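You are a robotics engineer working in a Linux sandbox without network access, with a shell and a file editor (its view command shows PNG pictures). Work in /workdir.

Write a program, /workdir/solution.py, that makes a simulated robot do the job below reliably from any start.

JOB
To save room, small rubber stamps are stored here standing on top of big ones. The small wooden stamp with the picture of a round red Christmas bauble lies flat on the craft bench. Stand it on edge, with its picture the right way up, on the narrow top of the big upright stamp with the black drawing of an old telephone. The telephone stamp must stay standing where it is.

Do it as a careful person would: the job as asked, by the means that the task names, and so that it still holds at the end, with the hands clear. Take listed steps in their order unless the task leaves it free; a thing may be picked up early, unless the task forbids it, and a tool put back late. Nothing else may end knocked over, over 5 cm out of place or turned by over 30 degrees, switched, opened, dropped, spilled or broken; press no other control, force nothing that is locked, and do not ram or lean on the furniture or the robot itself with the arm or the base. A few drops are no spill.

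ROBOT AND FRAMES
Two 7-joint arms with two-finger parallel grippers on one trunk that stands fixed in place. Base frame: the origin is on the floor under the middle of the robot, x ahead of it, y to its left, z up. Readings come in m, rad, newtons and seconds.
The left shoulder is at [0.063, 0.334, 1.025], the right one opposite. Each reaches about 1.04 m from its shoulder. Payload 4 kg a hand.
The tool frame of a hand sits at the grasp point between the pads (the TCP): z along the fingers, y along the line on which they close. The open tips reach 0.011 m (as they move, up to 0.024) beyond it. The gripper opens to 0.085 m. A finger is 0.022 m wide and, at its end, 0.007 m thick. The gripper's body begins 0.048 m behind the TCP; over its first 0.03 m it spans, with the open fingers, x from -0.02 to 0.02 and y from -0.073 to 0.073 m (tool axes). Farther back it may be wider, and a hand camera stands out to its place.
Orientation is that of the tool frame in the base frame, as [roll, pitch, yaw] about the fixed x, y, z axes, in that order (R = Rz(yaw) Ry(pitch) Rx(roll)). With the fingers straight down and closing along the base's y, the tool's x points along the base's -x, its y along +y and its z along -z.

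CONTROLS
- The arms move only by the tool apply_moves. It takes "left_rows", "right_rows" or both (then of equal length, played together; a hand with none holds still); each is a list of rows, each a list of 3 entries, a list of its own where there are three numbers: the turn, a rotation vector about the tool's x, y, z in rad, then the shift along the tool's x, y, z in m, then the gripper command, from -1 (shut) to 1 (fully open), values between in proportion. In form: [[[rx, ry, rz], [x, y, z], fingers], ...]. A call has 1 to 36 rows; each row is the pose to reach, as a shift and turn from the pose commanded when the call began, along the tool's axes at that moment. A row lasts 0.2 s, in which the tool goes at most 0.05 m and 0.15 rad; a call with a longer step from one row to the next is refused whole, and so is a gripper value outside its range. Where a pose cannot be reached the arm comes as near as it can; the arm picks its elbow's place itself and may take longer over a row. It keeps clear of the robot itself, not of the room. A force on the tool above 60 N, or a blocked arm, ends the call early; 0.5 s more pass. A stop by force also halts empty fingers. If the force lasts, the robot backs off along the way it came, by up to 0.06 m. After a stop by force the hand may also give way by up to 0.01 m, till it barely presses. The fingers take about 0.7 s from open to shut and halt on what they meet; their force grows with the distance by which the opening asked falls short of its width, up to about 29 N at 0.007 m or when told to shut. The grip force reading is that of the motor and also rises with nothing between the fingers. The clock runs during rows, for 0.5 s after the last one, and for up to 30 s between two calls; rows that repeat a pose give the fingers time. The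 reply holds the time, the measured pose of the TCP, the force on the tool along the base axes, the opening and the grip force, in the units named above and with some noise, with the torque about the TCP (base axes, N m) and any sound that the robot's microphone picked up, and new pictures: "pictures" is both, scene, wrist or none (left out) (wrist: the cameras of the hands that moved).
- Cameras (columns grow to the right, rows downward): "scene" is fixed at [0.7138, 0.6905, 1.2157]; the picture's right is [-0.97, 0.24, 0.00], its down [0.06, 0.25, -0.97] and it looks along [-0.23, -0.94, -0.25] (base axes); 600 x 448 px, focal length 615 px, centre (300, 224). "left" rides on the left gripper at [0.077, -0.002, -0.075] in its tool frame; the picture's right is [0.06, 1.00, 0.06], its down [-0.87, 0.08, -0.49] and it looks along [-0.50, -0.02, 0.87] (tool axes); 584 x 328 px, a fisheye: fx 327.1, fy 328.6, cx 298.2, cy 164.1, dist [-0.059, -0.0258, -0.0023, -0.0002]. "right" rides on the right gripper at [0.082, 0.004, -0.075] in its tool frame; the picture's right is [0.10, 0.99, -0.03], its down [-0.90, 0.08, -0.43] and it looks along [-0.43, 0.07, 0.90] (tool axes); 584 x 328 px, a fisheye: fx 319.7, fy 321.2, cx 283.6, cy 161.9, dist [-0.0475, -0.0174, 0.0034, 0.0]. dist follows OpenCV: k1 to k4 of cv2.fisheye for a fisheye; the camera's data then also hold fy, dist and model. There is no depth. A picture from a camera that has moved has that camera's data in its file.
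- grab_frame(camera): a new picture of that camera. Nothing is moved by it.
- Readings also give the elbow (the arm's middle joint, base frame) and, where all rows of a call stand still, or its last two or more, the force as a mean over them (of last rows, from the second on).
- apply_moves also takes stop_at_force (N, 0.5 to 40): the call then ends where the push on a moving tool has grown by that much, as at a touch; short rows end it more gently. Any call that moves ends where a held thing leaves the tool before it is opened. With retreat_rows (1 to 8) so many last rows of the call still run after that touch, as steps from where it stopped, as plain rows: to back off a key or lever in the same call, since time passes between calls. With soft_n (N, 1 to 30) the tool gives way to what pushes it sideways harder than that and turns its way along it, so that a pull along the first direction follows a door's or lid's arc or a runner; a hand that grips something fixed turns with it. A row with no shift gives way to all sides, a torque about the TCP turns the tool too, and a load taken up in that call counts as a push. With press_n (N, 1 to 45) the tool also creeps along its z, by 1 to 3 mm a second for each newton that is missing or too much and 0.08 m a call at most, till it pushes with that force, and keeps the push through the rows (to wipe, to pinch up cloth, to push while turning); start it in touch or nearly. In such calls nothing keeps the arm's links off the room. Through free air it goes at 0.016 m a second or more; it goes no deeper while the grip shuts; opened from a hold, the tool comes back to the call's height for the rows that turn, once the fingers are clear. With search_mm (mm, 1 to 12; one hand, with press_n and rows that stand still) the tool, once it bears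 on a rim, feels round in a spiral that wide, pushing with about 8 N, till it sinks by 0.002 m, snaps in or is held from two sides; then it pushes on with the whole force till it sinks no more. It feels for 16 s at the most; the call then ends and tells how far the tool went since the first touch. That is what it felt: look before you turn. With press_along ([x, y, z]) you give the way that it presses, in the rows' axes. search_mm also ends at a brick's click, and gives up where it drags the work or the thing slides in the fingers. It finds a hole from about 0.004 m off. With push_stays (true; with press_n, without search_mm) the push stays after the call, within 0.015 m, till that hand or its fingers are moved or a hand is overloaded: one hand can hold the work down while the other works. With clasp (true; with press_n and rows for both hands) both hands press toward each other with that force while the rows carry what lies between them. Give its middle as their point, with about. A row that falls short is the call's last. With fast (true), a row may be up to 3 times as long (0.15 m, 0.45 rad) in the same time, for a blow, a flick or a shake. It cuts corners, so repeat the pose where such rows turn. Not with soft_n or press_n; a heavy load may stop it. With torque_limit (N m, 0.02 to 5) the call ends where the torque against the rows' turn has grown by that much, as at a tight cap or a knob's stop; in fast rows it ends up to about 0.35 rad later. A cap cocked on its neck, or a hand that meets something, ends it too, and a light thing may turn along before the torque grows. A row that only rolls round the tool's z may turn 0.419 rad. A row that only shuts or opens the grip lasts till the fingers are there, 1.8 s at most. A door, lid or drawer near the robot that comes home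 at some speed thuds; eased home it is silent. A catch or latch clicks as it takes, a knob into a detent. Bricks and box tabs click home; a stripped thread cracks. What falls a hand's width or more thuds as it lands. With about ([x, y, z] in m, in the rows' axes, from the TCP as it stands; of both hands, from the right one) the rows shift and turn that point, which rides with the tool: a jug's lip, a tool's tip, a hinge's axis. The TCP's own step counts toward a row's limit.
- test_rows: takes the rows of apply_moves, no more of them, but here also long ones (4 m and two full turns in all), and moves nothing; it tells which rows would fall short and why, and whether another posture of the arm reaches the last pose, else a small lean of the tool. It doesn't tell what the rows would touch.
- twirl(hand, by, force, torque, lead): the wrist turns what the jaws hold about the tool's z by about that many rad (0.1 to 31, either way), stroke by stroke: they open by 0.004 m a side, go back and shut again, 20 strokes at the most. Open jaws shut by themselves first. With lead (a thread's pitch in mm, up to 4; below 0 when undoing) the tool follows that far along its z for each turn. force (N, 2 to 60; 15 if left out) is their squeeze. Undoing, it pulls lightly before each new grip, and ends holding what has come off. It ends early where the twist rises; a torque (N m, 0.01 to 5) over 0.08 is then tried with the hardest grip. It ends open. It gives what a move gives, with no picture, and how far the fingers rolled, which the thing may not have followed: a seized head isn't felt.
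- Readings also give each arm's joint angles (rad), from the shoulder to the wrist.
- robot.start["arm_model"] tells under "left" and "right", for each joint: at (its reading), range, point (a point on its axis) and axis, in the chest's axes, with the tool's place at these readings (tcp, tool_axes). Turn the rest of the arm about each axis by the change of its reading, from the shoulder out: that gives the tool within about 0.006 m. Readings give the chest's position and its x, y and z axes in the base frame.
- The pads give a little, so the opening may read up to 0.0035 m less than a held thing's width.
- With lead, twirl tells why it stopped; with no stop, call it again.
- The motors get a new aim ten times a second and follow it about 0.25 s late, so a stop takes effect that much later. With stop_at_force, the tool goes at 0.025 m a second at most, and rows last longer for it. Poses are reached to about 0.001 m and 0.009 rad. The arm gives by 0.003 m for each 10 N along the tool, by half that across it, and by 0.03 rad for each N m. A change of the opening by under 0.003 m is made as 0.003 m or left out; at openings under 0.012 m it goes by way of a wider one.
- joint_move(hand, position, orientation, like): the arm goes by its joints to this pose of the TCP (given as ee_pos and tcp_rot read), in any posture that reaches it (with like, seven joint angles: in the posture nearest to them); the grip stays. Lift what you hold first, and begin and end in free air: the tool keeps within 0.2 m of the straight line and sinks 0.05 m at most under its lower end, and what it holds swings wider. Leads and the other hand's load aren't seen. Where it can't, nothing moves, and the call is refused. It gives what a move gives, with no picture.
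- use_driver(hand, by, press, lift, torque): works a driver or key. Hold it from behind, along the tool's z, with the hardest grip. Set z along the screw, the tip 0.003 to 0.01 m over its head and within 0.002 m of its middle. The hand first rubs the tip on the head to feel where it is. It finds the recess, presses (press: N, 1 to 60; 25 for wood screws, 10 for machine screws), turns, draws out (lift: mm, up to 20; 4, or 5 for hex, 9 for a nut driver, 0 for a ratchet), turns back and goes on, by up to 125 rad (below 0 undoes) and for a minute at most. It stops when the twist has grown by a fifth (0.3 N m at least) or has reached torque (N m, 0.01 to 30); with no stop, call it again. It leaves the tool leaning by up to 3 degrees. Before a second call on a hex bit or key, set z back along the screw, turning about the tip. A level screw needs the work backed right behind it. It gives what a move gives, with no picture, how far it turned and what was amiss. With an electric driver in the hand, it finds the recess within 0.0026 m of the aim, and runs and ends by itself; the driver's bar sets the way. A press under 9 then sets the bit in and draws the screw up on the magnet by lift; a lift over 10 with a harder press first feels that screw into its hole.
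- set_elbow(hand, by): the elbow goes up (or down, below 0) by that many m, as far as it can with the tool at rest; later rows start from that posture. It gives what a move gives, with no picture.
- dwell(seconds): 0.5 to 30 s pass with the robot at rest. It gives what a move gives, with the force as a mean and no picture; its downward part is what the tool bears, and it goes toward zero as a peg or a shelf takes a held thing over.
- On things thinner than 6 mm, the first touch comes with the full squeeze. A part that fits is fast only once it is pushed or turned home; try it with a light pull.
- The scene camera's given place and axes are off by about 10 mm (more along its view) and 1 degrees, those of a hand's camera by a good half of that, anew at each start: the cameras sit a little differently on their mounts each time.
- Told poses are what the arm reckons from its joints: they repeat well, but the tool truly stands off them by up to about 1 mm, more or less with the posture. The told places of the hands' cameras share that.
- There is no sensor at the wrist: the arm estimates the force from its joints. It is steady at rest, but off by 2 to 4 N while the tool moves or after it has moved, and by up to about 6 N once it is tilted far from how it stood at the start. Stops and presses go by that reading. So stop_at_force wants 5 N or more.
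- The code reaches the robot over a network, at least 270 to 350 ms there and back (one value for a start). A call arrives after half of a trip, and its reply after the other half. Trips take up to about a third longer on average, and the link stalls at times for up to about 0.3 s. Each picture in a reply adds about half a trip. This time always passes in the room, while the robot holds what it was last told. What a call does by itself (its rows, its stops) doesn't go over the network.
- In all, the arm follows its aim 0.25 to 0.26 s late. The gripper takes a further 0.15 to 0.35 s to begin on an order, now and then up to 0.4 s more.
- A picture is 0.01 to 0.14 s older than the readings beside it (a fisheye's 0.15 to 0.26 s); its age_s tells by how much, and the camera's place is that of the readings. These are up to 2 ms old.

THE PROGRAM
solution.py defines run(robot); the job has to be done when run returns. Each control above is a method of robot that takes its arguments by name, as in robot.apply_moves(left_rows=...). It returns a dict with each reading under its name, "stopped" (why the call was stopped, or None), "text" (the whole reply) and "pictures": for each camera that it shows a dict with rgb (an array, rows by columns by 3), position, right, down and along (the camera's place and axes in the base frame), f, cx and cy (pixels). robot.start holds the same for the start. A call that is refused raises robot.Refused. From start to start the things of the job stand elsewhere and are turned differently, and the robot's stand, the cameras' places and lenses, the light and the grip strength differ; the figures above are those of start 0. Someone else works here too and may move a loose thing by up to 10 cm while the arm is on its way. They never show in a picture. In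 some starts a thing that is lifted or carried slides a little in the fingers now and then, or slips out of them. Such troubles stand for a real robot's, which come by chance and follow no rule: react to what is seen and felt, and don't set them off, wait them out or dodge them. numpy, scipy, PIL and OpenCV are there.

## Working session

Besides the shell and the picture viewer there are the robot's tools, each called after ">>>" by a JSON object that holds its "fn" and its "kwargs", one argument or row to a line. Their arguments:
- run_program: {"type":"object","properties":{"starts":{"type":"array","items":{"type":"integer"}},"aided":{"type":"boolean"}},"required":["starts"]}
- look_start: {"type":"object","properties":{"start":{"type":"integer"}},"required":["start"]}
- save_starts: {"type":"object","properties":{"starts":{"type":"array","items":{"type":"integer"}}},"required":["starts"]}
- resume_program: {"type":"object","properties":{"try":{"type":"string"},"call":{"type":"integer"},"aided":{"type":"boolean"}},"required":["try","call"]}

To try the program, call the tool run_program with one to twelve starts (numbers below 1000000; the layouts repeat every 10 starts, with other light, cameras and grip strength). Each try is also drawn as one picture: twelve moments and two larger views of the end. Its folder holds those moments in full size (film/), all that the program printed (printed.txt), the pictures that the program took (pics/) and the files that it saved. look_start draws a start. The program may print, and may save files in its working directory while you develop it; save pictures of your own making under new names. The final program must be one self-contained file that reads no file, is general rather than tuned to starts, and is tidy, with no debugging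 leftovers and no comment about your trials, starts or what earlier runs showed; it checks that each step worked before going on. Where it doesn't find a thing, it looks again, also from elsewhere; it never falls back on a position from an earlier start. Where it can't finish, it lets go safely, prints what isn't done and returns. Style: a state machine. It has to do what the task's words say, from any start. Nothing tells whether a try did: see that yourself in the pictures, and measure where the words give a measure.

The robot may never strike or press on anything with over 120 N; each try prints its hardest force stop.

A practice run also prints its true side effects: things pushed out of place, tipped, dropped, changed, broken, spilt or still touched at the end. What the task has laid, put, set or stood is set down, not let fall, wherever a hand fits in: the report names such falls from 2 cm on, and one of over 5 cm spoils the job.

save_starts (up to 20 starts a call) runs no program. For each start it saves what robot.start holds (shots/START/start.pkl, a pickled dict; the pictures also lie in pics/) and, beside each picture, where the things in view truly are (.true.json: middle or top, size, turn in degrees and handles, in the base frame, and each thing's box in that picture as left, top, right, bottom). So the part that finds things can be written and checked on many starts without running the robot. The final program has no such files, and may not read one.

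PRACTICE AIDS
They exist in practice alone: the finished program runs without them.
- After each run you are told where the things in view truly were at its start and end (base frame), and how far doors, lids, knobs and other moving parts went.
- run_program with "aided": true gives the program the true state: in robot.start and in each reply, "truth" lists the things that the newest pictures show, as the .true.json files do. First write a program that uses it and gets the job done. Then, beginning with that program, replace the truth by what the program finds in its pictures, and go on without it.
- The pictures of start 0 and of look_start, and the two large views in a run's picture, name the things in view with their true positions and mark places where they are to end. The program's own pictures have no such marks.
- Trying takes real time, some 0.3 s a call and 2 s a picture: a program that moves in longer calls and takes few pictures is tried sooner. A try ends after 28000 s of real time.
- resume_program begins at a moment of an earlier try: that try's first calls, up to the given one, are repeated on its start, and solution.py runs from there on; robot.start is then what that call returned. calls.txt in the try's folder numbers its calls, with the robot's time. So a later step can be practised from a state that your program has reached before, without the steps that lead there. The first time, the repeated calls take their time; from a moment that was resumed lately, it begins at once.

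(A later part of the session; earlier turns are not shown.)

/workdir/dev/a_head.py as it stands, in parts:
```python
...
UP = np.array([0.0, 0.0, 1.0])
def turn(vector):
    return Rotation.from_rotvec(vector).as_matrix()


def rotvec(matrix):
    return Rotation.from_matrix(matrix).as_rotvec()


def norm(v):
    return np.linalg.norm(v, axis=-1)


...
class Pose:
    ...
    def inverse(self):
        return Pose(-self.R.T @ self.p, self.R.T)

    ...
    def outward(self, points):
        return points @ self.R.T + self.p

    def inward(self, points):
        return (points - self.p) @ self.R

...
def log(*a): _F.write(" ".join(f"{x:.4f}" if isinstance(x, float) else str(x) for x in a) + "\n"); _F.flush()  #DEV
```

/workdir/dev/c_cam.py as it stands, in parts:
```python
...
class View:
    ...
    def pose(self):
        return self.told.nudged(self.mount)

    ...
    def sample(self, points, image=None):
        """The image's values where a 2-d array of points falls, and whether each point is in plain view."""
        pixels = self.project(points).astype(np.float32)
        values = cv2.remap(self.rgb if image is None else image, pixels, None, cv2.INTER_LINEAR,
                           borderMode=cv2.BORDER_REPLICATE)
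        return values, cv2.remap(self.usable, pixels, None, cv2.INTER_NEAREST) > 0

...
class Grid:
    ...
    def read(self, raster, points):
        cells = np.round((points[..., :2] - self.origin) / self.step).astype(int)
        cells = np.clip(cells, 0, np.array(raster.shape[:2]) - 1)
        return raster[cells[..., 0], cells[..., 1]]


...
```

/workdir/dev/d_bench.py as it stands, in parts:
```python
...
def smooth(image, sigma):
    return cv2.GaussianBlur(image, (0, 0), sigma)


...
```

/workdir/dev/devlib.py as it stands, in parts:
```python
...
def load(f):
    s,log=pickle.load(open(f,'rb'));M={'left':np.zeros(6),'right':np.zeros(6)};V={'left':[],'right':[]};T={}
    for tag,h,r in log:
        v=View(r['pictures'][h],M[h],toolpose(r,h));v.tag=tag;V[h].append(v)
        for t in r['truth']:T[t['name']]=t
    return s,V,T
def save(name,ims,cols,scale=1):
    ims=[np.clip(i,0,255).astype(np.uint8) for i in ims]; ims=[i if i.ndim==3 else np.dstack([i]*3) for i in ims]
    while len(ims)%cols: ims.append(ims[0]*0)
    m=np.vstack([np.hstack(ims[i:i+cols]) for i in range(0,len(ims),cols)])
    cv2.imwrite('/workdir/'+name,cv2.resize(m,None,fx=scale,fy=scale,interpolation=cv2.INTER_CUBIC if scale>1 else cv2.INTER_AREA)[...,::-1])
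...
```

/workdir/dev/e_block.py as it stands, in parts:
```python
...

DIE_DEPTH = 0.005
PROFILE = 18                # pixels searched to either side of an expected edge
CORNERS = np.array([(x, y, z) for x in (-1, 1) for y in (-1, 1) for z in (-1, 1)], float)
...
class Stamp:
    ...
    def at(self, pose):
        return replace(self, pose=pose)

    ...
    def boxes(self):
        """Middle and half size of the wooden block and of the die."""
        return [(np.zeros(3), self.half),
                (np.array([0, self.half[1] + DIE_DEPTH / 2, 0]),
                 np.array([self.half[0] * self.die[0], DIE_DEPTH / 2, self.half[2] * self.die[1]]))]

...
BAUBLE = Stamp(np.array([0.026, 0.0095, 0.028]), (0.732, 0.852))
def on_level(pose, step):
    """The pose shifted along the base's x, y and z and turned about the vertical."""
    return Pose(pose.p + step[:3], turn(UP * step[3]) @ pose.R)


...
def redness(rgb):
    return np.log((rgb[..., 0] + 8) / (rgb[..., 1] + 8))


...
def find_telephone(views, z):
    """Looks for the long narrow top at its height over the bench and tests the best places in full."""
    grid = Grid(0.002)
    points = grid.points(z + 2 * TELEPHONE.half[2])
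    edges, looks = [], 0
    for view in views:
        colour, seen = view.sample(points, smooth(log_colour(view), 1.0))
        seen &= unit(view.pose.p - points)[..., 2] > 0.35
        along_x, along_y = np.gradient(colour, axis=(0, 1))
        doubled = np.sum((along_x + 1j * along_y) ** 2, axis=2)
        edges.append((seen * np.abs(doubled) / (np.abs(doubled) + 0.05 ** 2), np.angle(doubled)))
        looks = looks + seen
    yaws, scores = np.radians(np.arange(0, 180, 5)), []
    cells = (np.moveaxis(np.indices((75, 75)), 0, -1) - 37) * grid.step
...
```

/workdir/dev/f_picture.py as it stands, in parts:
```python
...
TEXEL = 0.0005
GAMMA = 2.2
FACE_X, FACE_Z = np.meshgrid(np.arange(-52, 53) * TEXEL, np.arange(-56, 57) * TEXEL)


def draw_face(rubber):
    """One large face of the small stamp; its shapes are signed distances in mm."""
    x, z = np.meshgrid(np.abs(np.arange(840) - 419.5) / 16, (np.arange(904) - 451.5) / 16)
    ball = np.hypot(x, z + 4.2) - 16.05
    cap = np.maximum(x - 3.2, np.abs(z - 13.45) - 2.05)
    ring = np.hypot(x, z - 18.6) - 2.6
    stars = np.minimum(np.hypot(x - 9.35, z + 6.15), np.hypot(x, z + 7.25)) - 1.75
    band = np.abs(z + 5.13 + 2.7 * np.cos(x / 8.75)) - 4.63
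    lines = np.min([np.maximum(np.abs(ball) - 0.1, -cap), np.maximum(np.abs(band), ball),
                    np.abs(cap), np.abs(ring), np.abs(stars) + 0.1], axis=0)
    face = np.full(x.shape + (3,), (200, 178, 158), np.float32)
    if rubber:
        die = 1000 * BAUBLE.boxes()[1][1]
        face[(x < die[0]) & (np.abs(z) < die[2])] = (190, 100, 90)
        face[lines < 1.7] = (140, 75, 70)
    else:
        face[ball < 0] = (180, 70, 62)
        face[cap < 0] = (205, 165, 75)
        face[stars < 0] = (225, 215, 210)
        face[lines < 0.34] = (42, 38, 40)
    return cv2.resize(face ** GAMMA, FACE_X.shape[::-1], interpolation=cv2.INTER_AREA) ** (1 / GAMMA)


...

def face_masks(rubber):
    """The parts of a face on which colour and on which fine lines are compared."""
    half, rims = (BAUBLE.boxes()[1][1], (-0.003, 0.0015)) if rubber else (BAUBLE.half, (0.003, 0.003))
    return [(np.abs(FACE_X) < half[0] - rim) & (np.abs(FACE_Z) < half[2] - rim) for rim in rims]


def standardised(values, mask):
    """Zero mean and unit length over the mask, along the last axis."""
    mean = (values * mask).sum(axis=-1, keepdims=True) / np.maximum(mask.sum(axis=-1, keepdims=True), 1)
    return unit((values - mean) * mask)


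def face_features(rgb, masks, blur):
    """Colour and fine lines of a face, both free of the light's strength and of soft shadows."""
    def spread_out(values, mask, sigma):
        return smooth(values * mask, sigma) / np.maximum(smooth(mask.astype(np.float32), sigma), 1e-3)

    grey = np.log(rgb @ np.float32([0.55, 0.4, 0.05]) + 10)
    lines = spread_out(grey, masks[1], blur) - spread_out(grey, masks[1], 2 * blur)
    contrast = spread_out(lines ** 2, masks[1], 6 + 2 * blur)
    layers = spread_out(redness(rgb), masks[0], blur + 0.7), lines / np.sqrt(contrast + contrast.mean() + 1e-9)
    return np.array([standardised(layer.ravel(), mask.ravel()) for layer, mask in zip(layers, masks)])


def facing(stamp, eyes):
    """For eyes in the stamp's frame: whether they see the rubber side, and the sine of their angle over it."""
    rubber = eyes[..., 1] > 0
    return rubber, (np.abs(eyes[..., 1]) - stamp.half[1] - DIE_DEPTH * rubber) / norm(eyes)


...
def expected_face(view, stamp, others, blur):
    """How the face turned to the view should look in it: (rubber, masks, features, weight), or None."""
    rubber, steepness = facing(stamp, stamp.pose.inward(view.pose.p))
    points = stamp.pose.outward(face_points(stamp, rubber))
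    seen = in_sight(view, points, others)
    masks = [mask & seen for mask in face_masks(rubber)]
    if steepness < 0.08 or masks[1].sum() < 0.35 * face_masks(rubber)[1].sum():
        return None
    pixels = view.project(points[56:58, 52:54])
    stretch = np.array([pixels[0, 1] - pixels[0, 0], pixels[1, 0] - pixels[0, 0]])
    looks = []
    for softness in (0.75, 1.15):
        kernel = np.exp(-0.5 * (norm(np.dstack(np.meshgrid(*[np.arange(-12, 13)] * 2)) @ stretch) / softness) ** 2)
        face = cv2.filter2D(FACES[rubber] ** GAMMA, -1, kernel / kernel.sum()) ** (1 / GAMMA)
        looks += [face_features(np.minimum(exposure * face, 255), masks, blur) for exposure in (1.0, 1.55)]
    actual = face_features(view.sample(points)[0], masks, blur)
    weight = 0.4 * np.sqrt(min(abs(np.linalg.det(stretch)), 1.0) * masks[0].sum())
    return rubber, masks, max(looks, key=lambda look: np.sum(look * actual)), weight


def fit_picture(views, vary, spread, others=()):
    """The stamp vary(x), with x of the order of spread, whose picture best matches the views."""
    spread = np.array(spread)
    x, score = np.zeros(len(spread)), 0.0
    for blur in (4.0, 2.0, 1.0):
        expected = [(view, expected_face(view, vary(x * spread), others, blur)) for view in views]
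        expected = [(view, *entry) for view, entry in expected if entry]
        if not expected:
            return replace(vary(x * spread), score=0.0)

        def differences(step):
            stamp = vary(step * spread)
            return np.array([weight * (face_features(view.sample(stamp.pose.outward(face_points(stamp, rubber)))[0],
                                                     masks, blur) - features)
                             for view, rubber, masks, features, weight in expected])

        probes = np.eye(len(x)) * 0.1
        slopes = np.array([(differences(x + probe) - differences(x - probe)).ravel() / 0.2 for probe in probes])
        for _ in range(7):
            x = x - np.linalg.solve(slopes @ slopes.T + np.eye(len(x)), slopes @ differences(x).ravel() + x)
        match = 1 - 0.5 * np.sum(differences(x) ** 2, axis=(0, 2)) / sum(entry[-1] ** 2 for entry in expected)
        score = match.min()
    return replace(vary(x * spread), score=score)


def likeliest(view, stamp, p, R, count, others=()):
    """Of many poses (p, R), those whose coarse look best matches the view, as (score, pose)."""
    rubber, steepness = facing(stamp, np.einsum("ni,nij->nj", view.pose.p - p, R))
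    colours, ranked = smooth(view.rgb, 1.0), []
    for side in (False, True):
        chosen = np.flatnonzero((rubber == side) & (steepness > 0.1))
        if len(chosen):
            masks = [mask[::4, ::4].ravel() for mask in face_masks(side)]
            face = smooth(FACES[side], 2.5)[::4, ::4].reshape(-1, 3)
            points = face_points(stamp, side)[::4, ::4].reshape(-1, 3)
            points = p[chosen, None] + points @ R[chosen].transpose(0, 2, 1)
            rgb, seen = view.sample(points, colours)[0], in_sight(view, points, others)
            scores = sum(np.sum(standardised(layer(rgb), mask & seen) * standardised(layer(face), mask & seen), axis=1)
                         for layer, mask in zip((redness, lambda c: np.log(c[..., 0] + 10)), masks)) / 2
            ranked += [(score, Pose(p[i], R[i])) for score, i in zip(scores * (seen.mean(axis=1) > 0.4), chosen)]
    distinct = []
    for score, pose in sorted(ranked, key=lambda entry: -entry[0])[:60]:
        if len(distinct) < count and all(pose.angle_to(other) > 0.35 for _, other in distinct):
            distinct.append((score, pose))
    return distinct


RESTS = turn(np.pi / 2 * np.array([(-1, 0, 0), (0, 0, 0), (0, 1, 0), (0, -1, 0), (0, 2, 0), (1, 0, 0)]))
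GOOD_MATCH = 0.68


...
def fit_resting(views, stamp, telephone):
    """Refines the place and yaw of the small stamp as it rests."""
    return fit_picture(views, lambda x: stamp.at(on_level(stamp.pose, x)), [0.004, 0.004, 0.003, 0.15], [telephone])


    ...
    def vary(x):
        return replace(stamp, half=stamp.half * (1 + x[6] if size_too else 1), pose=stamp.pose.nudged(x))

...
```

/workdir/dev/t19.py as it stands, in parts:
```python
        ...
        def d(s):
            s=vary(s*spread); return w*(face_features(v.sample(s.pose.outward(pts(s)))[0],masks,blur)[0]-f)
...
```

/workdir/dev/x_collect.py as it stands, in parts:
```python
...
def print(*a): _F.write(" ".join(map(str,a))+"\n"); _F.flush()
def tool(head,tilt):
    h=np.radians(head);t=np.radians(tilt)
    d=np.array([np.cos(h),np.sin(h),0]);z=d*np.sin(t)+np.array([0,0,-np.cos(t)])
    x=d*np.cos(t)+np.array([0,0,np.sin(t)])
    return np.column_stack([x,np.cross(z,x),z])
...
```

View /workdir/o.png

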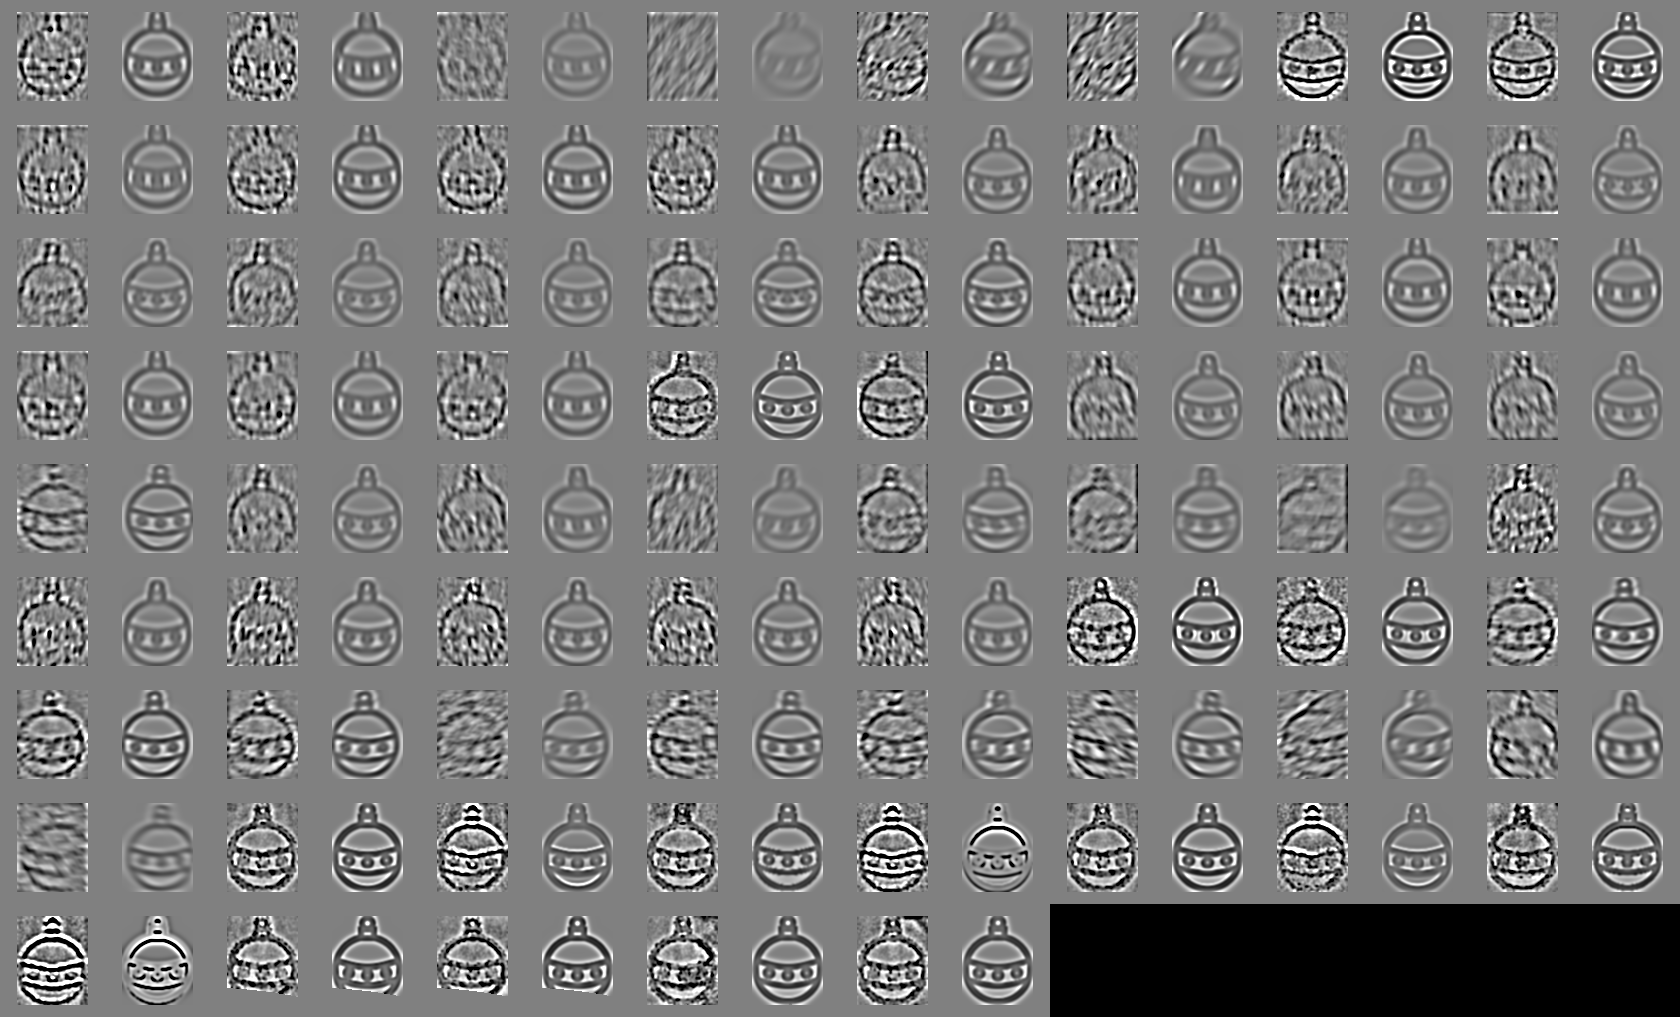

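```bash
cd /workdir/dev; cp f_picture.py old_f_picture.txt; python3 - <<'E'
s=open('f_picture.py').read()
a=s.index('def draw_face'); b=s.index('def face_masks')
s=s[:a]+'''WOOD = np.float32((200, 178, 158))
RUBBER = np.float32((215, 115, 105))


def bauble_shapes(x, z):
    """Signed distances in mm to the ball, its cap, its stars and all drawn lines."""
    x = np.abs(x)
    ball = np.hypot(x, z + 4.2) - 16.05
    cap = np.maximum(x - 3.2, np.abs(z - 13.45) - 2.05)
    ring = np.hypot(x, z - 18.6) - 2.6
    stars = np.minimum(np.hypot(x - 9.35, z + 6.15), np.hypot(x, z + 7.25)) - 1.75
    band = np.abs(z + 5.13 + 2.7 * np.cos(x / 8.75)) - 4.63
    lines = np.min([np.maximum(np.abs(ball) - 0.1, -cap), np.maximum(np.abs(band), ball),
                    np.abs(cap), np.abs(ring), np.abs(stars) + 0.1], axis=0)
    return ball, cap, stars, lines


def draw_picture():
    """The small stamp's printed side."""
    ball, cap, stars, lines = bauble_shapes(*np.meshgrid((np.arange(840) - 419.5) / 16, (np.arange(904) - 451.5) / 16))
    face = np.full(ball.shape + (3,), WOOD)
    face[ball < 0] = (180, 70, 62)
    face[cap < 0] = (205, 165, 75)
    face[stars < 0] = (225, 215, 210)
    face[lines < 0.34] = (42, 38, 40)
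    return cv2.resize(face ** GAMMA, FACE_X.shape[::-1], interpolation=cv2.INTER_AREA) ** (1 / GAMMA)


def face_points(stamp, rubber):
    scale = stamp.half[0] / BAUBLE.half[0]
    y = stamp.half[1] + DIE_DEPTH - RELIEF if rubber else -stamp.half[1]
    return np.dstack([FACE_X * scale, np.full_like(FACE_X, y), FACE_Z * scale])


def draw_die(eye, light):
    """The red plate with its raised lines, for an eye and a grazing light given in the stamp's frame."""
    def inside(distance):
        return np.clip(0.5 - distance / TEXEL, 0, 1).astype(np.float32)

    points = face_points(BAUBLE, True)
    sight = (eye - points) / (eye - points)[..., 1:2]
    foot, top, raised = ((points + height * sight)[..., ::2] for height in (-0.0015, 0.0, RELIEF))
    plate = inside((np.abs([foot, top]) - BAUBLE.boxes()[1][1][::2]).max(axis=-1).min(axis=0))[..., None]
    lines = inside((bauble_shapes(*1000 * np.moveaxis(raised, -1, 0))[3] - 1.6) / 1000)
    slope_z, slope_x = np.gradient(smooth(lines, 0.8))
    shade = np.exp(-0.15 * lines - light[0] * slope_x - light[2] * slope_z)[..., None].astype(np.float32)
    return plate * shade * RUBBER + (1 - plate) * WOOD


FACES = {False: draw_picture(), True: draw_die(np.array([0, 1.0, 0]), np.zeros(3))}


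'''+s[b:]
s=s.replace('np.arange(-56, 57) * TEXEL)\n\n\nWOOD','np.arange(-56, 57) * TEXEL)\nWOOD')
a=s.index('def face_features'); b=s.index('def facing')
s=s[:a]+'''def face_features(rgb, rubber, masks, blur):
    """Colour and fine lines of a face, both free of the light's strength and of soft shadows."""
    def spread_out(values, mask, sigma):
        return smooth(values * mask, sigma) / np.maximum(smooth(mask.astype(np.float32), sigma), 1e-3)

    def fine(values, mask):
        detail = spread_out(values, mask, blur) - spread_out(values, mask, 2 * blur)
        contrast = spread_out(detail ** 2, mask, 6 + 2 * blur)
        return detail / np.sqrt(contrast + contrast.mean() + 1e-9)

    colour = spread_out(redness(rgb), masks[0], blur + 0.7)
    if rubber:
        colour += KK[0] * colour[masks[0]].std() * fine(redness(rgb), masks[0])
    layers = colour, fine(np.log(rgb @ np.float32([0.55, 0.4, 0.05]) + 10), masks[1])
    return np.array([standardised(layer.ravel(), mask.ravel()) for layer, mask in zip(layers, masks)])
KK = [1.0, 0.15, 0.8]; MATCH = []  #DEV


'''+s[b:]
a=s.index('    looks = []\n'); b=s.index('    weight = 0.4')
s=s[:a]+'''    if rubber:
        faces = [(draw_die(eye, grazing * stamp.pose.R[2]), 0.8) for grazing in KK[1:]]
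    else:
        faces = [(FACES[False], exposure) for exposure in (1.0, 1.55)]
    looks = []
    for softness, (face, exposure) in product((0.75, 1.15), faces):
        kernel = np.exp(-0.5 * (norm(np.dstack(np.meshgrid(*[np.arange(-12, 13)] * 2)) @ stretch) / softness) ** 2)
        face = cv2.filter2D(face ** GAMMA, -1, kernel / kernel.sum()) ** (1 / GAMMA)
        looks.append(face_features(np.minimum(exposure * face, 255), rubber, masks, blur))
    actual = face_features(view.sample(points)[0], rubber, masks, blur)
'''+s[b:]
s=s.replace('''    rubber, steepness = facing(stamp, stamp.pose.inward(view.pose.p))
    points''','''    eye = stamp.pose.inward(view.pose.p)
    rubber, steepness = facing(stamp, eye)
    points''')
s=s.replace("                                                     masks, blur) - features)","                                                     rubber, masks, blur) - features)")
s=s.replace("        score = match.min()\n","        score = match.min(); MATCH[:] = match\n")
open('f_picture.py','w').write(s)
s=open('e_block.py').read()
s=s.replace('DIE_DEPTH = 0.005\n','DIE_DEPTH = 0.005           # foam, rubber plate and raised lines together\nRELIEF = 0.001\n')
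open('e_block.py','w').write(s)
E
cat > t24.py <<'E'
from ds import *
C,H=pickle.load(open('cases.pkl','rb'))
rng=np.random.default_rng(0)
for kk in eval(sys.argv[1]):
    KK[:]=kk; E=[]
    for v,st,tel in C[::2]:
        s0=st.at(on_level(st.pose,rng.normal(size=4)*[.0015,.0015,.001,.05]))
        f=fit_resting([v],s0,tel); d=(f.pose.p-st.pose.p)*1e3; E.append([d@np.cross(UP,st.pose.R[:,1]),d@st.pose.R[:,1],d[2],np.degrees(rotvec(f.pose.R@st.pose.R.T))[2],*MATCH])
    e=np.array(E); print(kk,e.mean(0).round(2),e.std(0).round(2),e.min(0).round(2),e.max(0).round(2))
    for v,st,t in H[:16]+H[16:28:2]:
        held=v.tool.inverse()@st.pose; vf=lambda held: lambda x: st.at(v.tool@Pose(held.p+x[:3],turn(x[3:])@held.R)); sp=[0.002, 0.001, 0.002, 0.01, 0.05, 0.01]
        f=fit_picture([v],vf(held),sp); f=fit_picture([v],vf(v.tool.inverse()@f.pose),sp)
        print('  ',v.name,v.state,np.round(MATCH,2),f'{(st.pose.inward(f.pose.p)*1e3).round(1)} {np.degrees(rotvec(f.pose.R@st.pose.R.T))@v.tool.R[:,1]:.1f}')
E
time (python3 t24.py '[[0,.15,.8]]' > a.txt & python3 t24.py '[[1.5,.15,.8]]' >b.txt; wait); head -1 a.txt; head -1 b.txt; paste <(tail -n+2 a.txt) <(tail -n+2 b.txt|cut -c14-)
```

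```text
[0, 0.15, 0.8] [0.32 1.75 2.1  0.82 0.92 0.52] [1.09 2.41 3.71 1.99 0.07 0.16] [-2.27 -1.18 -2.33 -0.99  0.68  0.18] [ 2.18 11.71 17.52  7.51  0.98  0.74]
[1.5, 0.15, 0.8] [0.24 1.25 1.4  0.76 0.84 0.51] [1.03 1.76 2.84 1.97 0.1  0.17] [-1.6  -1.68 -3.08 -1.47  0.54  0.14] [ 2.08  8.11 12.53  7.69  0.93  0.72]
   9_39:86 lift [0.99 0.77] [ 1.   0.9 -0.7] -1.1	ft [0.96 0.76] [ 1.   0.7 -0.4] -2.4
   9_39:87 aim [0.93 0.62] [ 0.7 -4.  -0.3] -1.2	m [0.84 0.62] [ 0.7 -3.2  0.2] -2.6
   9_39:88 lift [0.93 0.61] [ 0.2 -3.1  0.3] -5.2	ft [0.84 0.61] [ 0.3 -2.4  0.8] -6.9
   9_39:89 lift [0.93 0.62] [ 0.1 -4.2 -0.3] -1.5	ft [0.84 0.62] [ 0.3 -3.5  0.1] -2.8
   9_39:105 lift [0.98 0.72] [ 0.   0.2 -0.4] 0.2	ift [0.95 0.71] [ 0.4 -0.2  0.1] -1.8
   9_39:106 aim [0.94 0.67] [-0.6  0.  -1.9] 4.2	im [0.81 0.67] [-0.5 -0.4 -0.7] -0.3
   9_39:107 lift [0.94 0.65] [-0.4  0.2 -2. ] 4.7	ift [0.81 0.66] [-0.3 -0.4 -0.6] -0.6
   9_39:108 lift [0.93 0.66] [-0.1  0.2 -1.8] 5.1	ift [0.81 0.67] [ 0.  -0.6 -0.3] -1.3
   9_39:119 lift [0.99 0.78] [0.1 0.6 0. ] -1.3	ift [0.97 0.77] [0.2 0.4 0.3] -2.4
   9_39:120 aim [0.96 0.58] [-0.5 -5.2 -3.9] -0.1	im [0.89 0.58] [-0.6 -4.  -3.2] -2.1
   9_39:121 lift [0.95 0.59] [-0.5 -4.5 -3.6] -1.8	ift [0.89 0.59] [-0.1 -3.7 -3.1] -3.1
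   9_39:122 lift [0.96 0.58] [-0.7 -4.8 -3.9] -0.6	ift [0.89 0.58] [-0.5 -4.  -3.4] -2.0
   9_39:133 lift [0.97 0.7 ] [ 0.5 -0.1 -0.3] 0.8	ift [0.94 0.69] [ 0.6 -0.2 -0. ] 0.1
   9_39:134 aim [ 0.71 -0.1 ] [ 0.1 10.1 -5.7] 9.1	im [0.52 0.04] [ 0.3  3.1 -2.6] 4.0
   9_39:135 lift [ 0.71 -0.  ] [ 0.3  7.3 -4.8] 9.7	ift [0.52 0.05] [ 0.8  2.6 -2.4] 4.3
   9_39:136 lift [ 0.73 -0.08] [ 0.2  7.6 -4.3] 1.2	ift [ 0.56 -0.2 ] [ 0.1  5.3 -3.1] -0.1
   9_39:58 lift [0.98 0.72] [-0.5  0.4 -0. ] 0.8	ft [0.95 0.71] [-0.   0.4 -0.1] 0.6
   9_39:60 aim [0.99 0.72] [-0.3 -0.5 -0.2] 1.4	m [0.95 0.73] [-0.3  0.2  0.2] 2.4
   9_39:79 lift [0.97 0.67] [-0.4  0.5  0.4] -0.6	ft [0.93 0.67] [-0.3  0.5  0.7] -1.6
   9_39:81 aim [0.97 0.73] [-0.6  0.5  0.5] -0.2	m [0.94 0.73] [-0.2  0.1  0.6] -1.5
   9_39:147 lift [0.62 0.43] [-0.3 -0.9  2.3] 2.3	ift [0.62 0.43] [-0.3 -0.7  3.1] 2.4
   9_39:149 aim [0.9  0.22] [-0.4  0.   0.7] 0.7	im [0.82 0.21] [-0.5 -0.1  0.2] 0.9
real	0m19.860s
user	0m37.986s
sys	0m0.411s
```

```bash
cd /workdir/dev; python3 - <<'E'
s=open('f_picture.py').read()
a=s.index('    colour = spread_out(redness'); b=s.index('    return np.array([standardised(layer')
s=s[:a]+'''    colour = spread_out(redness(rgb), masks[0], blur + 0.7)
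    lines = fine(np.log(rgb @ np.float32([0.55, 0.4, 0.05]) + 10), masks[1])
    layers = colour, lines
    if rubber:
        # The raised lines are too faint to steer a coarse fit; the plate's rim does that.
        layers = colour + KK[0] * colour[masks[0]].std() * fine(redness(rgb), masks[0]) / blur, lines * (blur < 2)
'''+s[b:]
open('f_picture.py','w').write(s)
E
(python3 t24.py '[[0,.15,.8]]' > a.txt & python3 t24.py '[[1.,.15,.8]]' >b.txt; wait); head -1 a.txt; head -1 b.txt; paste <(tail -n+2 a.txt) <(tail -n+2 b.txt|cut -c14-)
```

```text
[0, 0.15, 0.8] [0.23 0.63 0.05 0.05 0.97 0.59] [1.02 1.09 1.62 0.58 0.01 0.09] [-2.02 -1.25 -3.91 -1.13  0.96  0.41] [2.29 3.84 2.63 0.82 0.99 0.73]
[1.0, 0.15, 0.8] [0.22 0.69 0.19 0.16 0.93 0.58] [1.   1.16 1.47 0.68 0.02 0.08] [-1.8  -1.39 -2.85 -1.23  0.89  0.41] [2.33 3.98 2.86 1.64 0.95 0.73]
   9_39:86 lift [0.99 0.76] [ 0.9  0.4 -0.8] -0.5	ft [0.98 0.76] [ 0.9  0.6 -0.5] -1.9
   9_39:87 aim [0.95 0.57] [ 0.9 -2.1 -0.3] -0.7	m [0.88 0.57] [ 0.7 -2.1 -0. ] -2.7
   9_39:88 lift [0.95 0.57] [ 0.3 -1.8  0. ] -2.5	ft [0.88 0.57] [ 0.5 -1.8  0.3] -3.4
   9_39:89 lift [0.94 0.57] [ 0.4 -2.2 -0.3] -2.3	ft [0.88 0.57] [ 0.5 -2.4 -0.2] -1.4
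   9_39:105 lift [0.99 0.69] [0.2 0.1 0. ] -1.0	ift [0.97 0.68] [ 0.2 -0.1  0. ] -0.7
   9_39:106 aim [0.95 0.59] [-0.3  2.3 -2.7] 8.6	im [0.85 0.58] [-0.3  1.1 -1.9] 5.7
   9_39:107 lift [0.95 0.57] [-0.   2.2 -2.6] 8.3	ift [0.84 0.58] [ 0.1  1.3 -2.1] 6.3
   9_39:108 lift [0.94 0.58] [ 0.1  2.2 -2.4] 8.5	ift [0.84 0.58] [ 0.2  1.1 -1.7] 5.8
   9_39:119 lift [0.99 0.76] [ 0.1  0.2 -0.1] -0.6	ift [0.98 0.76] [0.1 0.2 0.2] -1.8
   9_39:120 aim [0.97 0.54] [-0.9 -3.1 -3.7] -1.3	im [0.92 0.56] [-0.4 -3.  -3.2] -2.3
   9_39:121 lift [0.97 0.55] [-0.2 -2.3 -3.2] -2.8	ift [0.92 0.55] [-0.1 -2.7 -3.3] -2.3
   9_39:122 lift [0.97 0.55] [-0.4 -3.  -3.6] -1.5	ift [0.92 0.56] [-0.5 -2.9 -3.3] -2.3
   9_39:133 lift [0.98 0.63] [ 0.4  0.4 -0.4] 2.4	ift [0.96 0.62] [ 0.4  0.3 -0.2] 1.6
   9_39:134 aim [0.94 0.69] [ 0.2  0.1 -6. ] 5.3	im [0.84 0.67] [ 0.3 -0.5 -5.7] 5.3
   9_39:135 lift [0.94 0.68] [ 0.8  0.1 -5.8] 4.7	ift [0.84 0.67] [ 0.7 -0.4 -5.5] 4.9
   9_39:136 lift [0.94 0.68] [ 0.5  0.1 -5.8] 5.2	ift [0.85 0.65] [ 0.5 -0.4 -5.5] 5.9
   9_39:58 lift [0.99 0.71] [-0.4  1.  -0.1] 0.1	ft [0.97 0.7 ] [-0.3  0.9 -0.2] -0.0
   9_39:60 aim [0.99 0.72] [-0.5  0.7  0.1] 1.6	m [0.97 0.72] [-0.6  0.5 -0.3] -0.0
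   9_39:79 lift [0.98 0.67] [0.4 0.8 0.4] -4.4	ft [0.95 0.67] [-0.   0.8  0.8] -2.8
   9_39:81 aim [0.98 0.7 ] [-0.3  1.   0.6] -1.0	m [0.97 0.71] [-0.2  0.5  0.8] -1.7
   9_39:147 lift [0.32 0.06] [ 1.5 11.2 36.4] -54.7	ift [-0.05 -0.01] [-0.5  1.6 42.2] 3.8
   9_39:149 aim [0.9 0.2] [-0.3 -0.2 -1. ] 0.7	im [0.83 0.19] [-0.3 -0.2 -1.2] 0.7
```

```bash
cd /workdir/dev; cat > t25.py <<'E'
from ds import *
C,H=pickle.load(open('cases.pkl','rb')); ims=[]
for k in (1,5,9,13):
    v,st,t=H[k]
    held=v.tool.inverse()@st.pose; vf=lambda held: lambda x: st.at(v.tool@Pose(held.p+x[:3],turn(x[3:])@held.R)); sp=[0.002, 0.001, 0.002, 0.01, 0.05, 0.01]
    f=fit_picture([v],vf(held),sp); f=fit_picture([v],vf(v.tool.inverse()@f.pose),sp)
    r,m,ft,w=expected_face(v,f,(),1.); rgb=v.sample(f.pose.outward(face_points(f,True)))[0]; a=face_features(rgb,True,m,1.)
    sh=lambda x:(128+x*4000).reshape(FACE_X.shape)
    ims+=[i[::-1] for i in (rgb*2,redness(rgb)*300,np.log((rgb[...,0]+1)/(rgb[...,1]+1))*250,sh(a[0]),sh(ft[0]),sh(a[1]),sh(ft[1]))]
save('o.png',ims,7,2.3)
E
python3 t25.py
```

```text
(no output)
```

View /workdir/o.png

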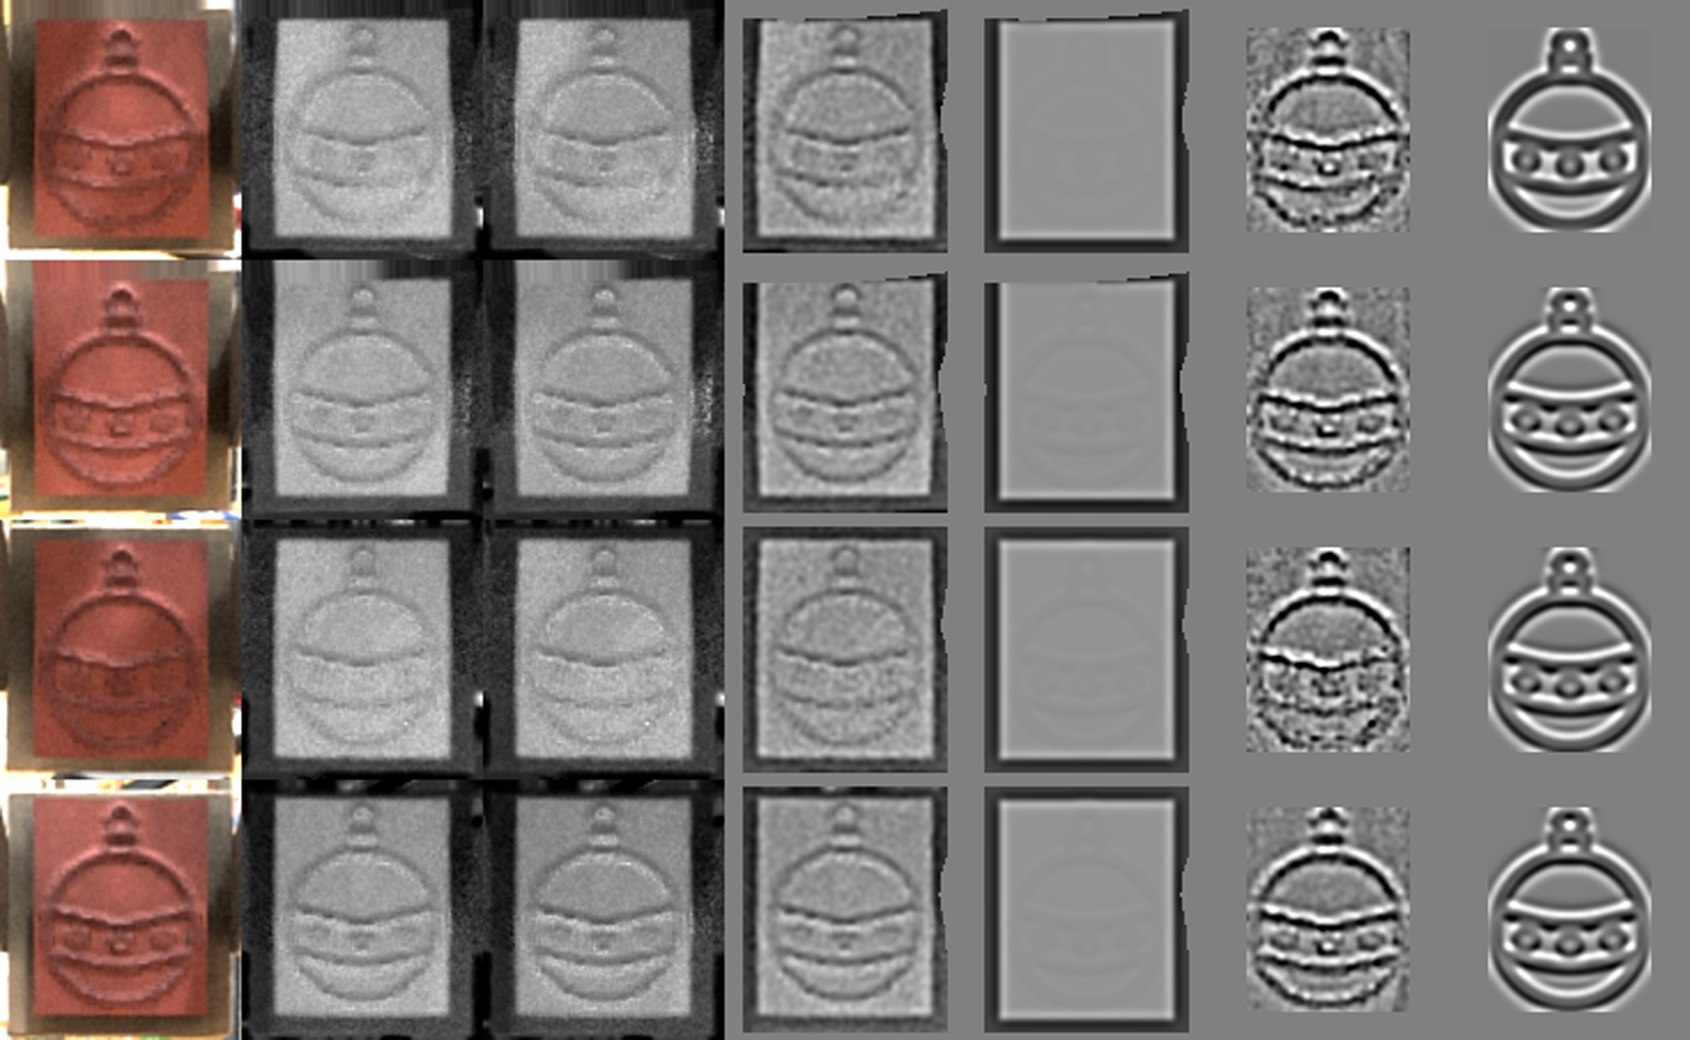

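```bash
cd /workdir/dev; python3 - <<'E'
s=open('f_picture.py').read()
a=s.index('    def fine(values'); b=s.index('    return np.array([standardised(layer')
s=s[:a]+'''    red, grey = redness(rgb), np.log(rgb @ np.float32([0.55, 0.4, 0.05]) + 10)
    if rubber:
        wood, plate = np.percentile(red[masks[0]], (8, 60)).astype(np.float32)
        red = np.tanh(KK[0] * (red - (wood + plate) / 2) / max(plate - wood, np.float32(0.1)))
    lines = spread_out(grey, masks[1], blur) - spread_out(grey, masks[1], 2 * blur)
    contrast = spread_out(lines ** 2, masks[1], 6 + 2 * blur)
    layers = spread_out(red, masks[0], blur + 0.7), lines / np.sqrt(contrast + contrast.mean() + 1e-9)
'''+s[b:]
s=s.replace('KK = [1.0, 0.15, 0.8]','KK = [6.0, 1.5, 0.3]').replace('in KK[1:]]','in (0.15, 0.8)]')
s=s.replace('''    return rubber, masks, max(looks, key=lambda look: np.sum(look * actual)), weight
''','''    # The die's raised lines are too faint to steer a fit much; the rim of its plate does that.
    weights = weight * np.array((KK[1], KK[2] / blur ** 2) if rubber else (1, 1))
    return rubber, masks, max(looks, key=lambda look: np.sum(look * actual)), weights
''').replace('features, weight), or None','features, weights), or None')
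a=s.index('        def differences(step)'); b=s.index('def likeliest')
s=s[:a]+'''        weights = np.array([entry[-1] for entry in expected])

        def differences(step):
            stamp = vary(step * spread)
            return weights[..., None] * [face_features(view.sample(stamp.pose.outward(face_points(stamp, rubber)))[0],
                                                       rubber, masks, blur) - features
                                         for view, rubber, masks, features, _ in expected]

        probes = np.eye(len(x)) * 0.1
        slopes = np.array([(differences(x + probe) - differences(x - probe)).ravel() / 0.2 for probe in probes])
        for _ in range(7):
            x = x - np.linalg.solve(slopes @ slopes.T + np.eye(len(x)), slopes @ differences(x).ravel() + x)
    matches = 1 - 0.5 * np.sum(differences(x) ** 2, axis=2) / weights ** 2
    MATCH[:] = matches[0]  #DEV
    matches += [DIE_ALLOWANCE if rubber else (0, 0) for _, rubber, *_ in expected]
    return replace(vary(x * spread), score=np.average(matches, axis=0, weights=weights ** 2).min())


'''+s[b:]
s=s.replace('''score=0.0)

        weights''','''score=0.0)
        weights''').replace('    x, score = np.zeros(len(spread)), 0.0\n','    x = np.zeros(len(spread))\n')
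s=s.replace('RUBBER = np.float32((215, 115, 105))\n','RUBBER = np.float32((215, 115, 105))\nGOOD_MATCH = 0.68\nDIE_ALLOWANCE = (-0.12, 0.35)           # on the rubber side colour has to match better, lines less well\n').replace('(1, 0, 0)]))\nGOOD_MATCH = 0.68\n','(1, 0, 0)]))\n')
open('f_picture.py','w').write(s)
E
(python3 t24.py '[[6,1.5,.3]]' > a.txt & python3 t24.py '[[4.,2,.6]]' >b.txt; wait); head -1 a.txt; head -1 b.txt; paste <(tail -n+2 a.txt) <(tail -n+2 b.txt|cut -c14-)
```

```text
[6, 1.5, 0.3] [ 0.27 -0.07 -1.05  0.11  0.98  0.57] [0.96 1.08 1.5  0.79 0.01 0.08] [-1.28 -2.42 -4.22 -1.98  0.96  0.36] [2.69 2.51 1.28 1.06 1.   0.72]
[4.0, 2, 0.6] [ 0.58  0.44 -0.36 -0.17  0.97  0.56] [1.84 2.85 3.75 1.56 0.08 0.12] [-1.25 -2.51 -4.15 -7.42  0.52  0.12] [ 8.89 14.12 17.41  1.    1.    0.73]
   9_39:86 lift [1.   0.75] [ 1.2  0.4 -0.4] -2.3	ft [1.   0.75] [ 1.1  0.4 -0.4] -2.1
   9_39:87 aim [0.99 0.58] [ 1.1 -2.4 -0. ] -2.0	m [0.98 0.58] [ 1.2 -2.5 -0. ] -2.0
   9_39:88 lift [0.99 0.57] [ 0.7 -2.3  0.2] -2.0	ft [0.98 0.57] [ 0.5 -2.   0.3] -3.3
   9_39:89 lift [0.99 0.56] [ 0.6 -2.   0.1] -3.4	ft [0.98 0.57] [ 0.5 -2.1 -0. ] -3.3
   9_39:105 lift [1.   0.65] [ 0.2 -0.3 -0.1] 0.1	ift [1.   0.67] [ 0.2 -0.4 -0. ] -0.4
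   9_39:106 aim [0.99 0.41] [-0.4  1.6 -2.1] 8.3	im [0.99 0.49] [-0.3  1.6 -2.3] 8.4
   9_39:107 lift [0.99 0.4 ] [-0.2  1.7 -2.1] 8.4	ift [0.99 0.45] [ 0.1  1.8 -2.4] 9.3
   9_39:108 lift [0.99 0.39] [-0.1  1.8 -2. ] 8.8	ift [0.99 0.46] [ 0.3  1.4 -2. ] 8.5
   9_39:119 lift [1.   0.76] [0.3 0.2 0.3] -2.2	ift [1.   0.76] [0.2 0.2 0.3] -2.2
   9_39:120 aim [1.   0.55] [-0.3 -3.1 -3.4] -1.3	im [0.99 0.56] [-0.2 -3.3 -3.4] -1.2
   9_39:121 lift [1.   0.55] [ 0.2 -3.  -3.6] -0.9	ift [0.99 0.55] [ 0.2 -3.1 -3.6] -1.2
   9_39:122 lift [1.   0.56] [-0.2 -2.9 -3.4] -1.6	ift [0.99 0.56] [-0.2 -3.1 -3.5] -1.3
   9_39:133 lift [1.   0.62] [0.6 0.1 0.1] 0.6	ift [1.   0.62] [0.6 0.1 0. ] 0.8
   9_39:134 aim [0.99 0.62] [ 0.1 -0.2 -5.7] 6.2	im [ 0.89 -0.08] [ 0.3  1.1 -5.1] 22.6
   9_39:135 lift [0.99 0.6 ] [ 0.7 -0.  -5.7] 6.5	ift [ 0.88 -0.07] [ 0.7  1.3 -5.1] 22.2
   9_39:136 lift [0.99 0.59] [ 0.6 -0.3 -5.5] 6.6	ift [0.98 0.64] [ 0.4 -0.6 -5.6] 6.3
   9_39:58 lift [1.   0.71] [-0.2  0.7 -0.5] -1.3	ft [1.   0.71] [-0.2  0.7 -0.4] -0.7
   9_39:60 aim [1.   0.72] [-0.2  0.3 -0.3] -0.1	m [1.   0.72] [-0.2  0.3 -0.2] 0.1
   9_39:79 lift [1.   0.65] [0.4 0.4 0.7] -4.3	ft [1.   0.66] [0.4 0.4 0.7] -4.4
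   9_39:81 aim [1.   0.68] [0.1 0.3 0.8] -2.7	m [1.  0.7] [0.1 0.4 1. ] -2.9
   9_39:147 lift [0.7  0.27] [-0.4 -1.   3.9] 3.8	ift [ 0.75 -0.03] [-0.7 -1.1  9.2] 7.0
   9_39:149 aim [0.91 0.1 ] [-0.6 -1.8 -7. ] 0.9	im [0.91 0.11] [-0.7 -2.  -7.6] 1.0
```

```bash
cd /workdir/dev; python3 - <<'E'
s=open('f_picture.py').read()
a=s.index('    red, grey = redness(rgb)'); b=s.index('    lines = spread_out(grey')
s=s[:a]+'''    red = plate_share(rgb, masks[0]) if rubber else redness(rgb)
    grey = np.log(rgb @ np.float32([0.55, 0.4, 0.05]) + 10)
'''+s[b:]
s=s.replace('def face_features','''def plate_share(rgb, mask):
    """How much of each texel is red plate, however bright or dark the wood beside it is."""
    wood, plate = np.percentile(redness(rgb)[mask], (8, 60))
    light = (rgb + 8) ** KK[3]
    excess = light[..., 0] - float(np.exp(KK[3] * (0.85 * wood + 0.15 * plate))) * light[..., 1]
    full = cv2.dilate(smooth(excess * mask, 1.5), np.ones((13, 13)))
    return np.tanh(KK[0] * (excess / np.maximum(full, max(0.4 * np.median(full[mask]), 1)) - KK[4]))


def face_features''').replace('KK = [6.0, 1.5, 0.3]','KK = [6.0, 1.5, 0.3, 2.2, 0.4]')
open('f_picture.py','w').write(s)
E
(python3 t24.py '[[6,1.5,.3,2.2,.35]]' > a.txt & python3 t24.py '[[6.,1.5,.3,1,.45]]' >b.txt; wait); head -1 a.txt; head -1 b.txt; paste <(tail -n+2 a.txt) <(tail -n+2 b.txt|cut -c14-)
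```

```text
[6, 1.5, 0.3, 2.2, 0.35] [ 0.24 -0.73 -1.97  0.06  0.98  0.56] [1.   1.1  1.58 0.57 0.01 0.09] [-1.18 -2.91 -4.48 -1.18  0.95  0.37] [2.81 1.88 0.78 0.87 1.   0.71]
[6.0, 1.5, 0.3, 1, 0.45] [ 0.21 -0.64 -1.8   0.07  0.99  0.57] [0.92 1.06 1.43 0.65 0.01 0.09] [-1.07 -3.12 -4.92 -1.45  0.97  0.38] [2.77 2.17 0.67 0.97 1.   0.71]
   9_39:86 lift [1.   0.74] [ 1.2 -0.2 -0.7] -1.0	ft [1.   0.75] [ 1.2  0.3 -0.4] -2.1
   9_39:87 aim [0.99 0.59] [ 1.  -4.5 -0.8] 1.8	m [0.99 0.6 ] [ 1.  -3.5 -0.3] -0.4
   9_39:88 lift [0.99 0.58] [ 0.7 -4.5 -0.7] 2.3	ft [0.99 0.59] [ 0.7 -3.6 -0.2] -0.1
   9_39:89 lift [0.99 0.58] [ 0.7 -4.7 -1.1] 2.4	ft [0.99 0.6 ] [ 0.6 -3.7 -0.4] -0.6
   9_39:105 lift [0.94 0.72] [ 0.3  0.3 -0.2] -0.9	ift [1.   0.64] [ 0.2 -0.2 -0.2] 0.8
   9_39:106 aim [0.99 0.57] [-0.3 -1.1 -1. ] 2.6	im [0.99 0.52] [-0.4 -0.1 -1.2] 3.9
   9_39:107 lift [0.99 0.57] [-0.  -1.1 -1. ] 2.6	ift [0.99 0.5 ] [-0.2  0.  -1.3] 4.7
   9_39:108 lift [0.99 0.56] [ 0.  -1.  -0.8] 2.9	ift [0.99 0.44] [ 0.   0.1 -1.3] 5.6
   9_39:119 lift [1.   0.75] [ 0.3 -0.5 -0.1] -0.9	ift [1.   0.76] [ 0.3 -0.1  0.2] -1.9
   9_39:120 aim [0.99 0.56] [-0.3 -4.6 -4.1] 2.1	im [1.   0.57] [-0.3 -3.8 -3.5] -0.7
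   9_39:121 lift [0.99 0.56] [ 0.  -4.6 -4.2] 1.6	ift [1.   0.57] [ 0.1 -3.7 -3.7] -0.4
   9_39:122 lift [0.99 0.56] [-0.2 -4.4 -4.2] 1.8	ift [1.   0.57] [-0.2 -3.6 -3.6] -0.9
   9_39:133 lift [0.96 0.63] [ 0.5  1.4 -0.4] 1.3	ift [0.99 0.61] [ 0.6  0.6 -0.2] 1.5
   9_39:134 aim [0.98 0.52] [ 0.3 -2.6 -4.6] 4.3	im [1.   0.51] [ 0.3 -1.5 -5.2] 5.9
   9_39:135 lift [0.98 0.5 ] [ 0.9 -2.1 -4.7] 4.6	ift [1.   0.51] [ 0.7 -1.2 -5.1] 5.8
   9_39:136 lift [0.98 0.51] [ 0.6 -2.5 -4.3] 4.0	ift [1.   0.52] [ 0.6 -1.5 -4.9] 5.4
   9_39:58 lift [0.96 0.71] [-0.3  0.9 -0. ] 0.5	ft [0.99 0.71] [-0.3  0.5 -0.2] -0.1
   9_39:60 aim [0.97 0.73] [-0.3 -0.1  0.6] 3.0	m [1.   0.72] [-0.3  0.2 -0.2] -0.1
   9_39:79 lift [0.81 0.55] [-0.6  2.   1.2] -5.2	ft [0.99 0.65] [0.2 0.1 0.7] -3.6
   9_39:81 aim [0.98 0.7 ] [-0.2 -0.3  0.2] -0.6	m [1.  0.7] [ 0.2 -0.3  0.6] -2.7
   9_39:147 lift [0.68 0.34] [-0.9 -0.2 20. ] 16.6	ift [0.64 0.25] [-0.6 -1.4  3.9] 7.1
   9_39:149 aim [0.93 0.23] [-0.6 -0.7 -1.8] -0.3	im [0.92 0.11] [-0.7 -2.  -7.4] 1.0
```

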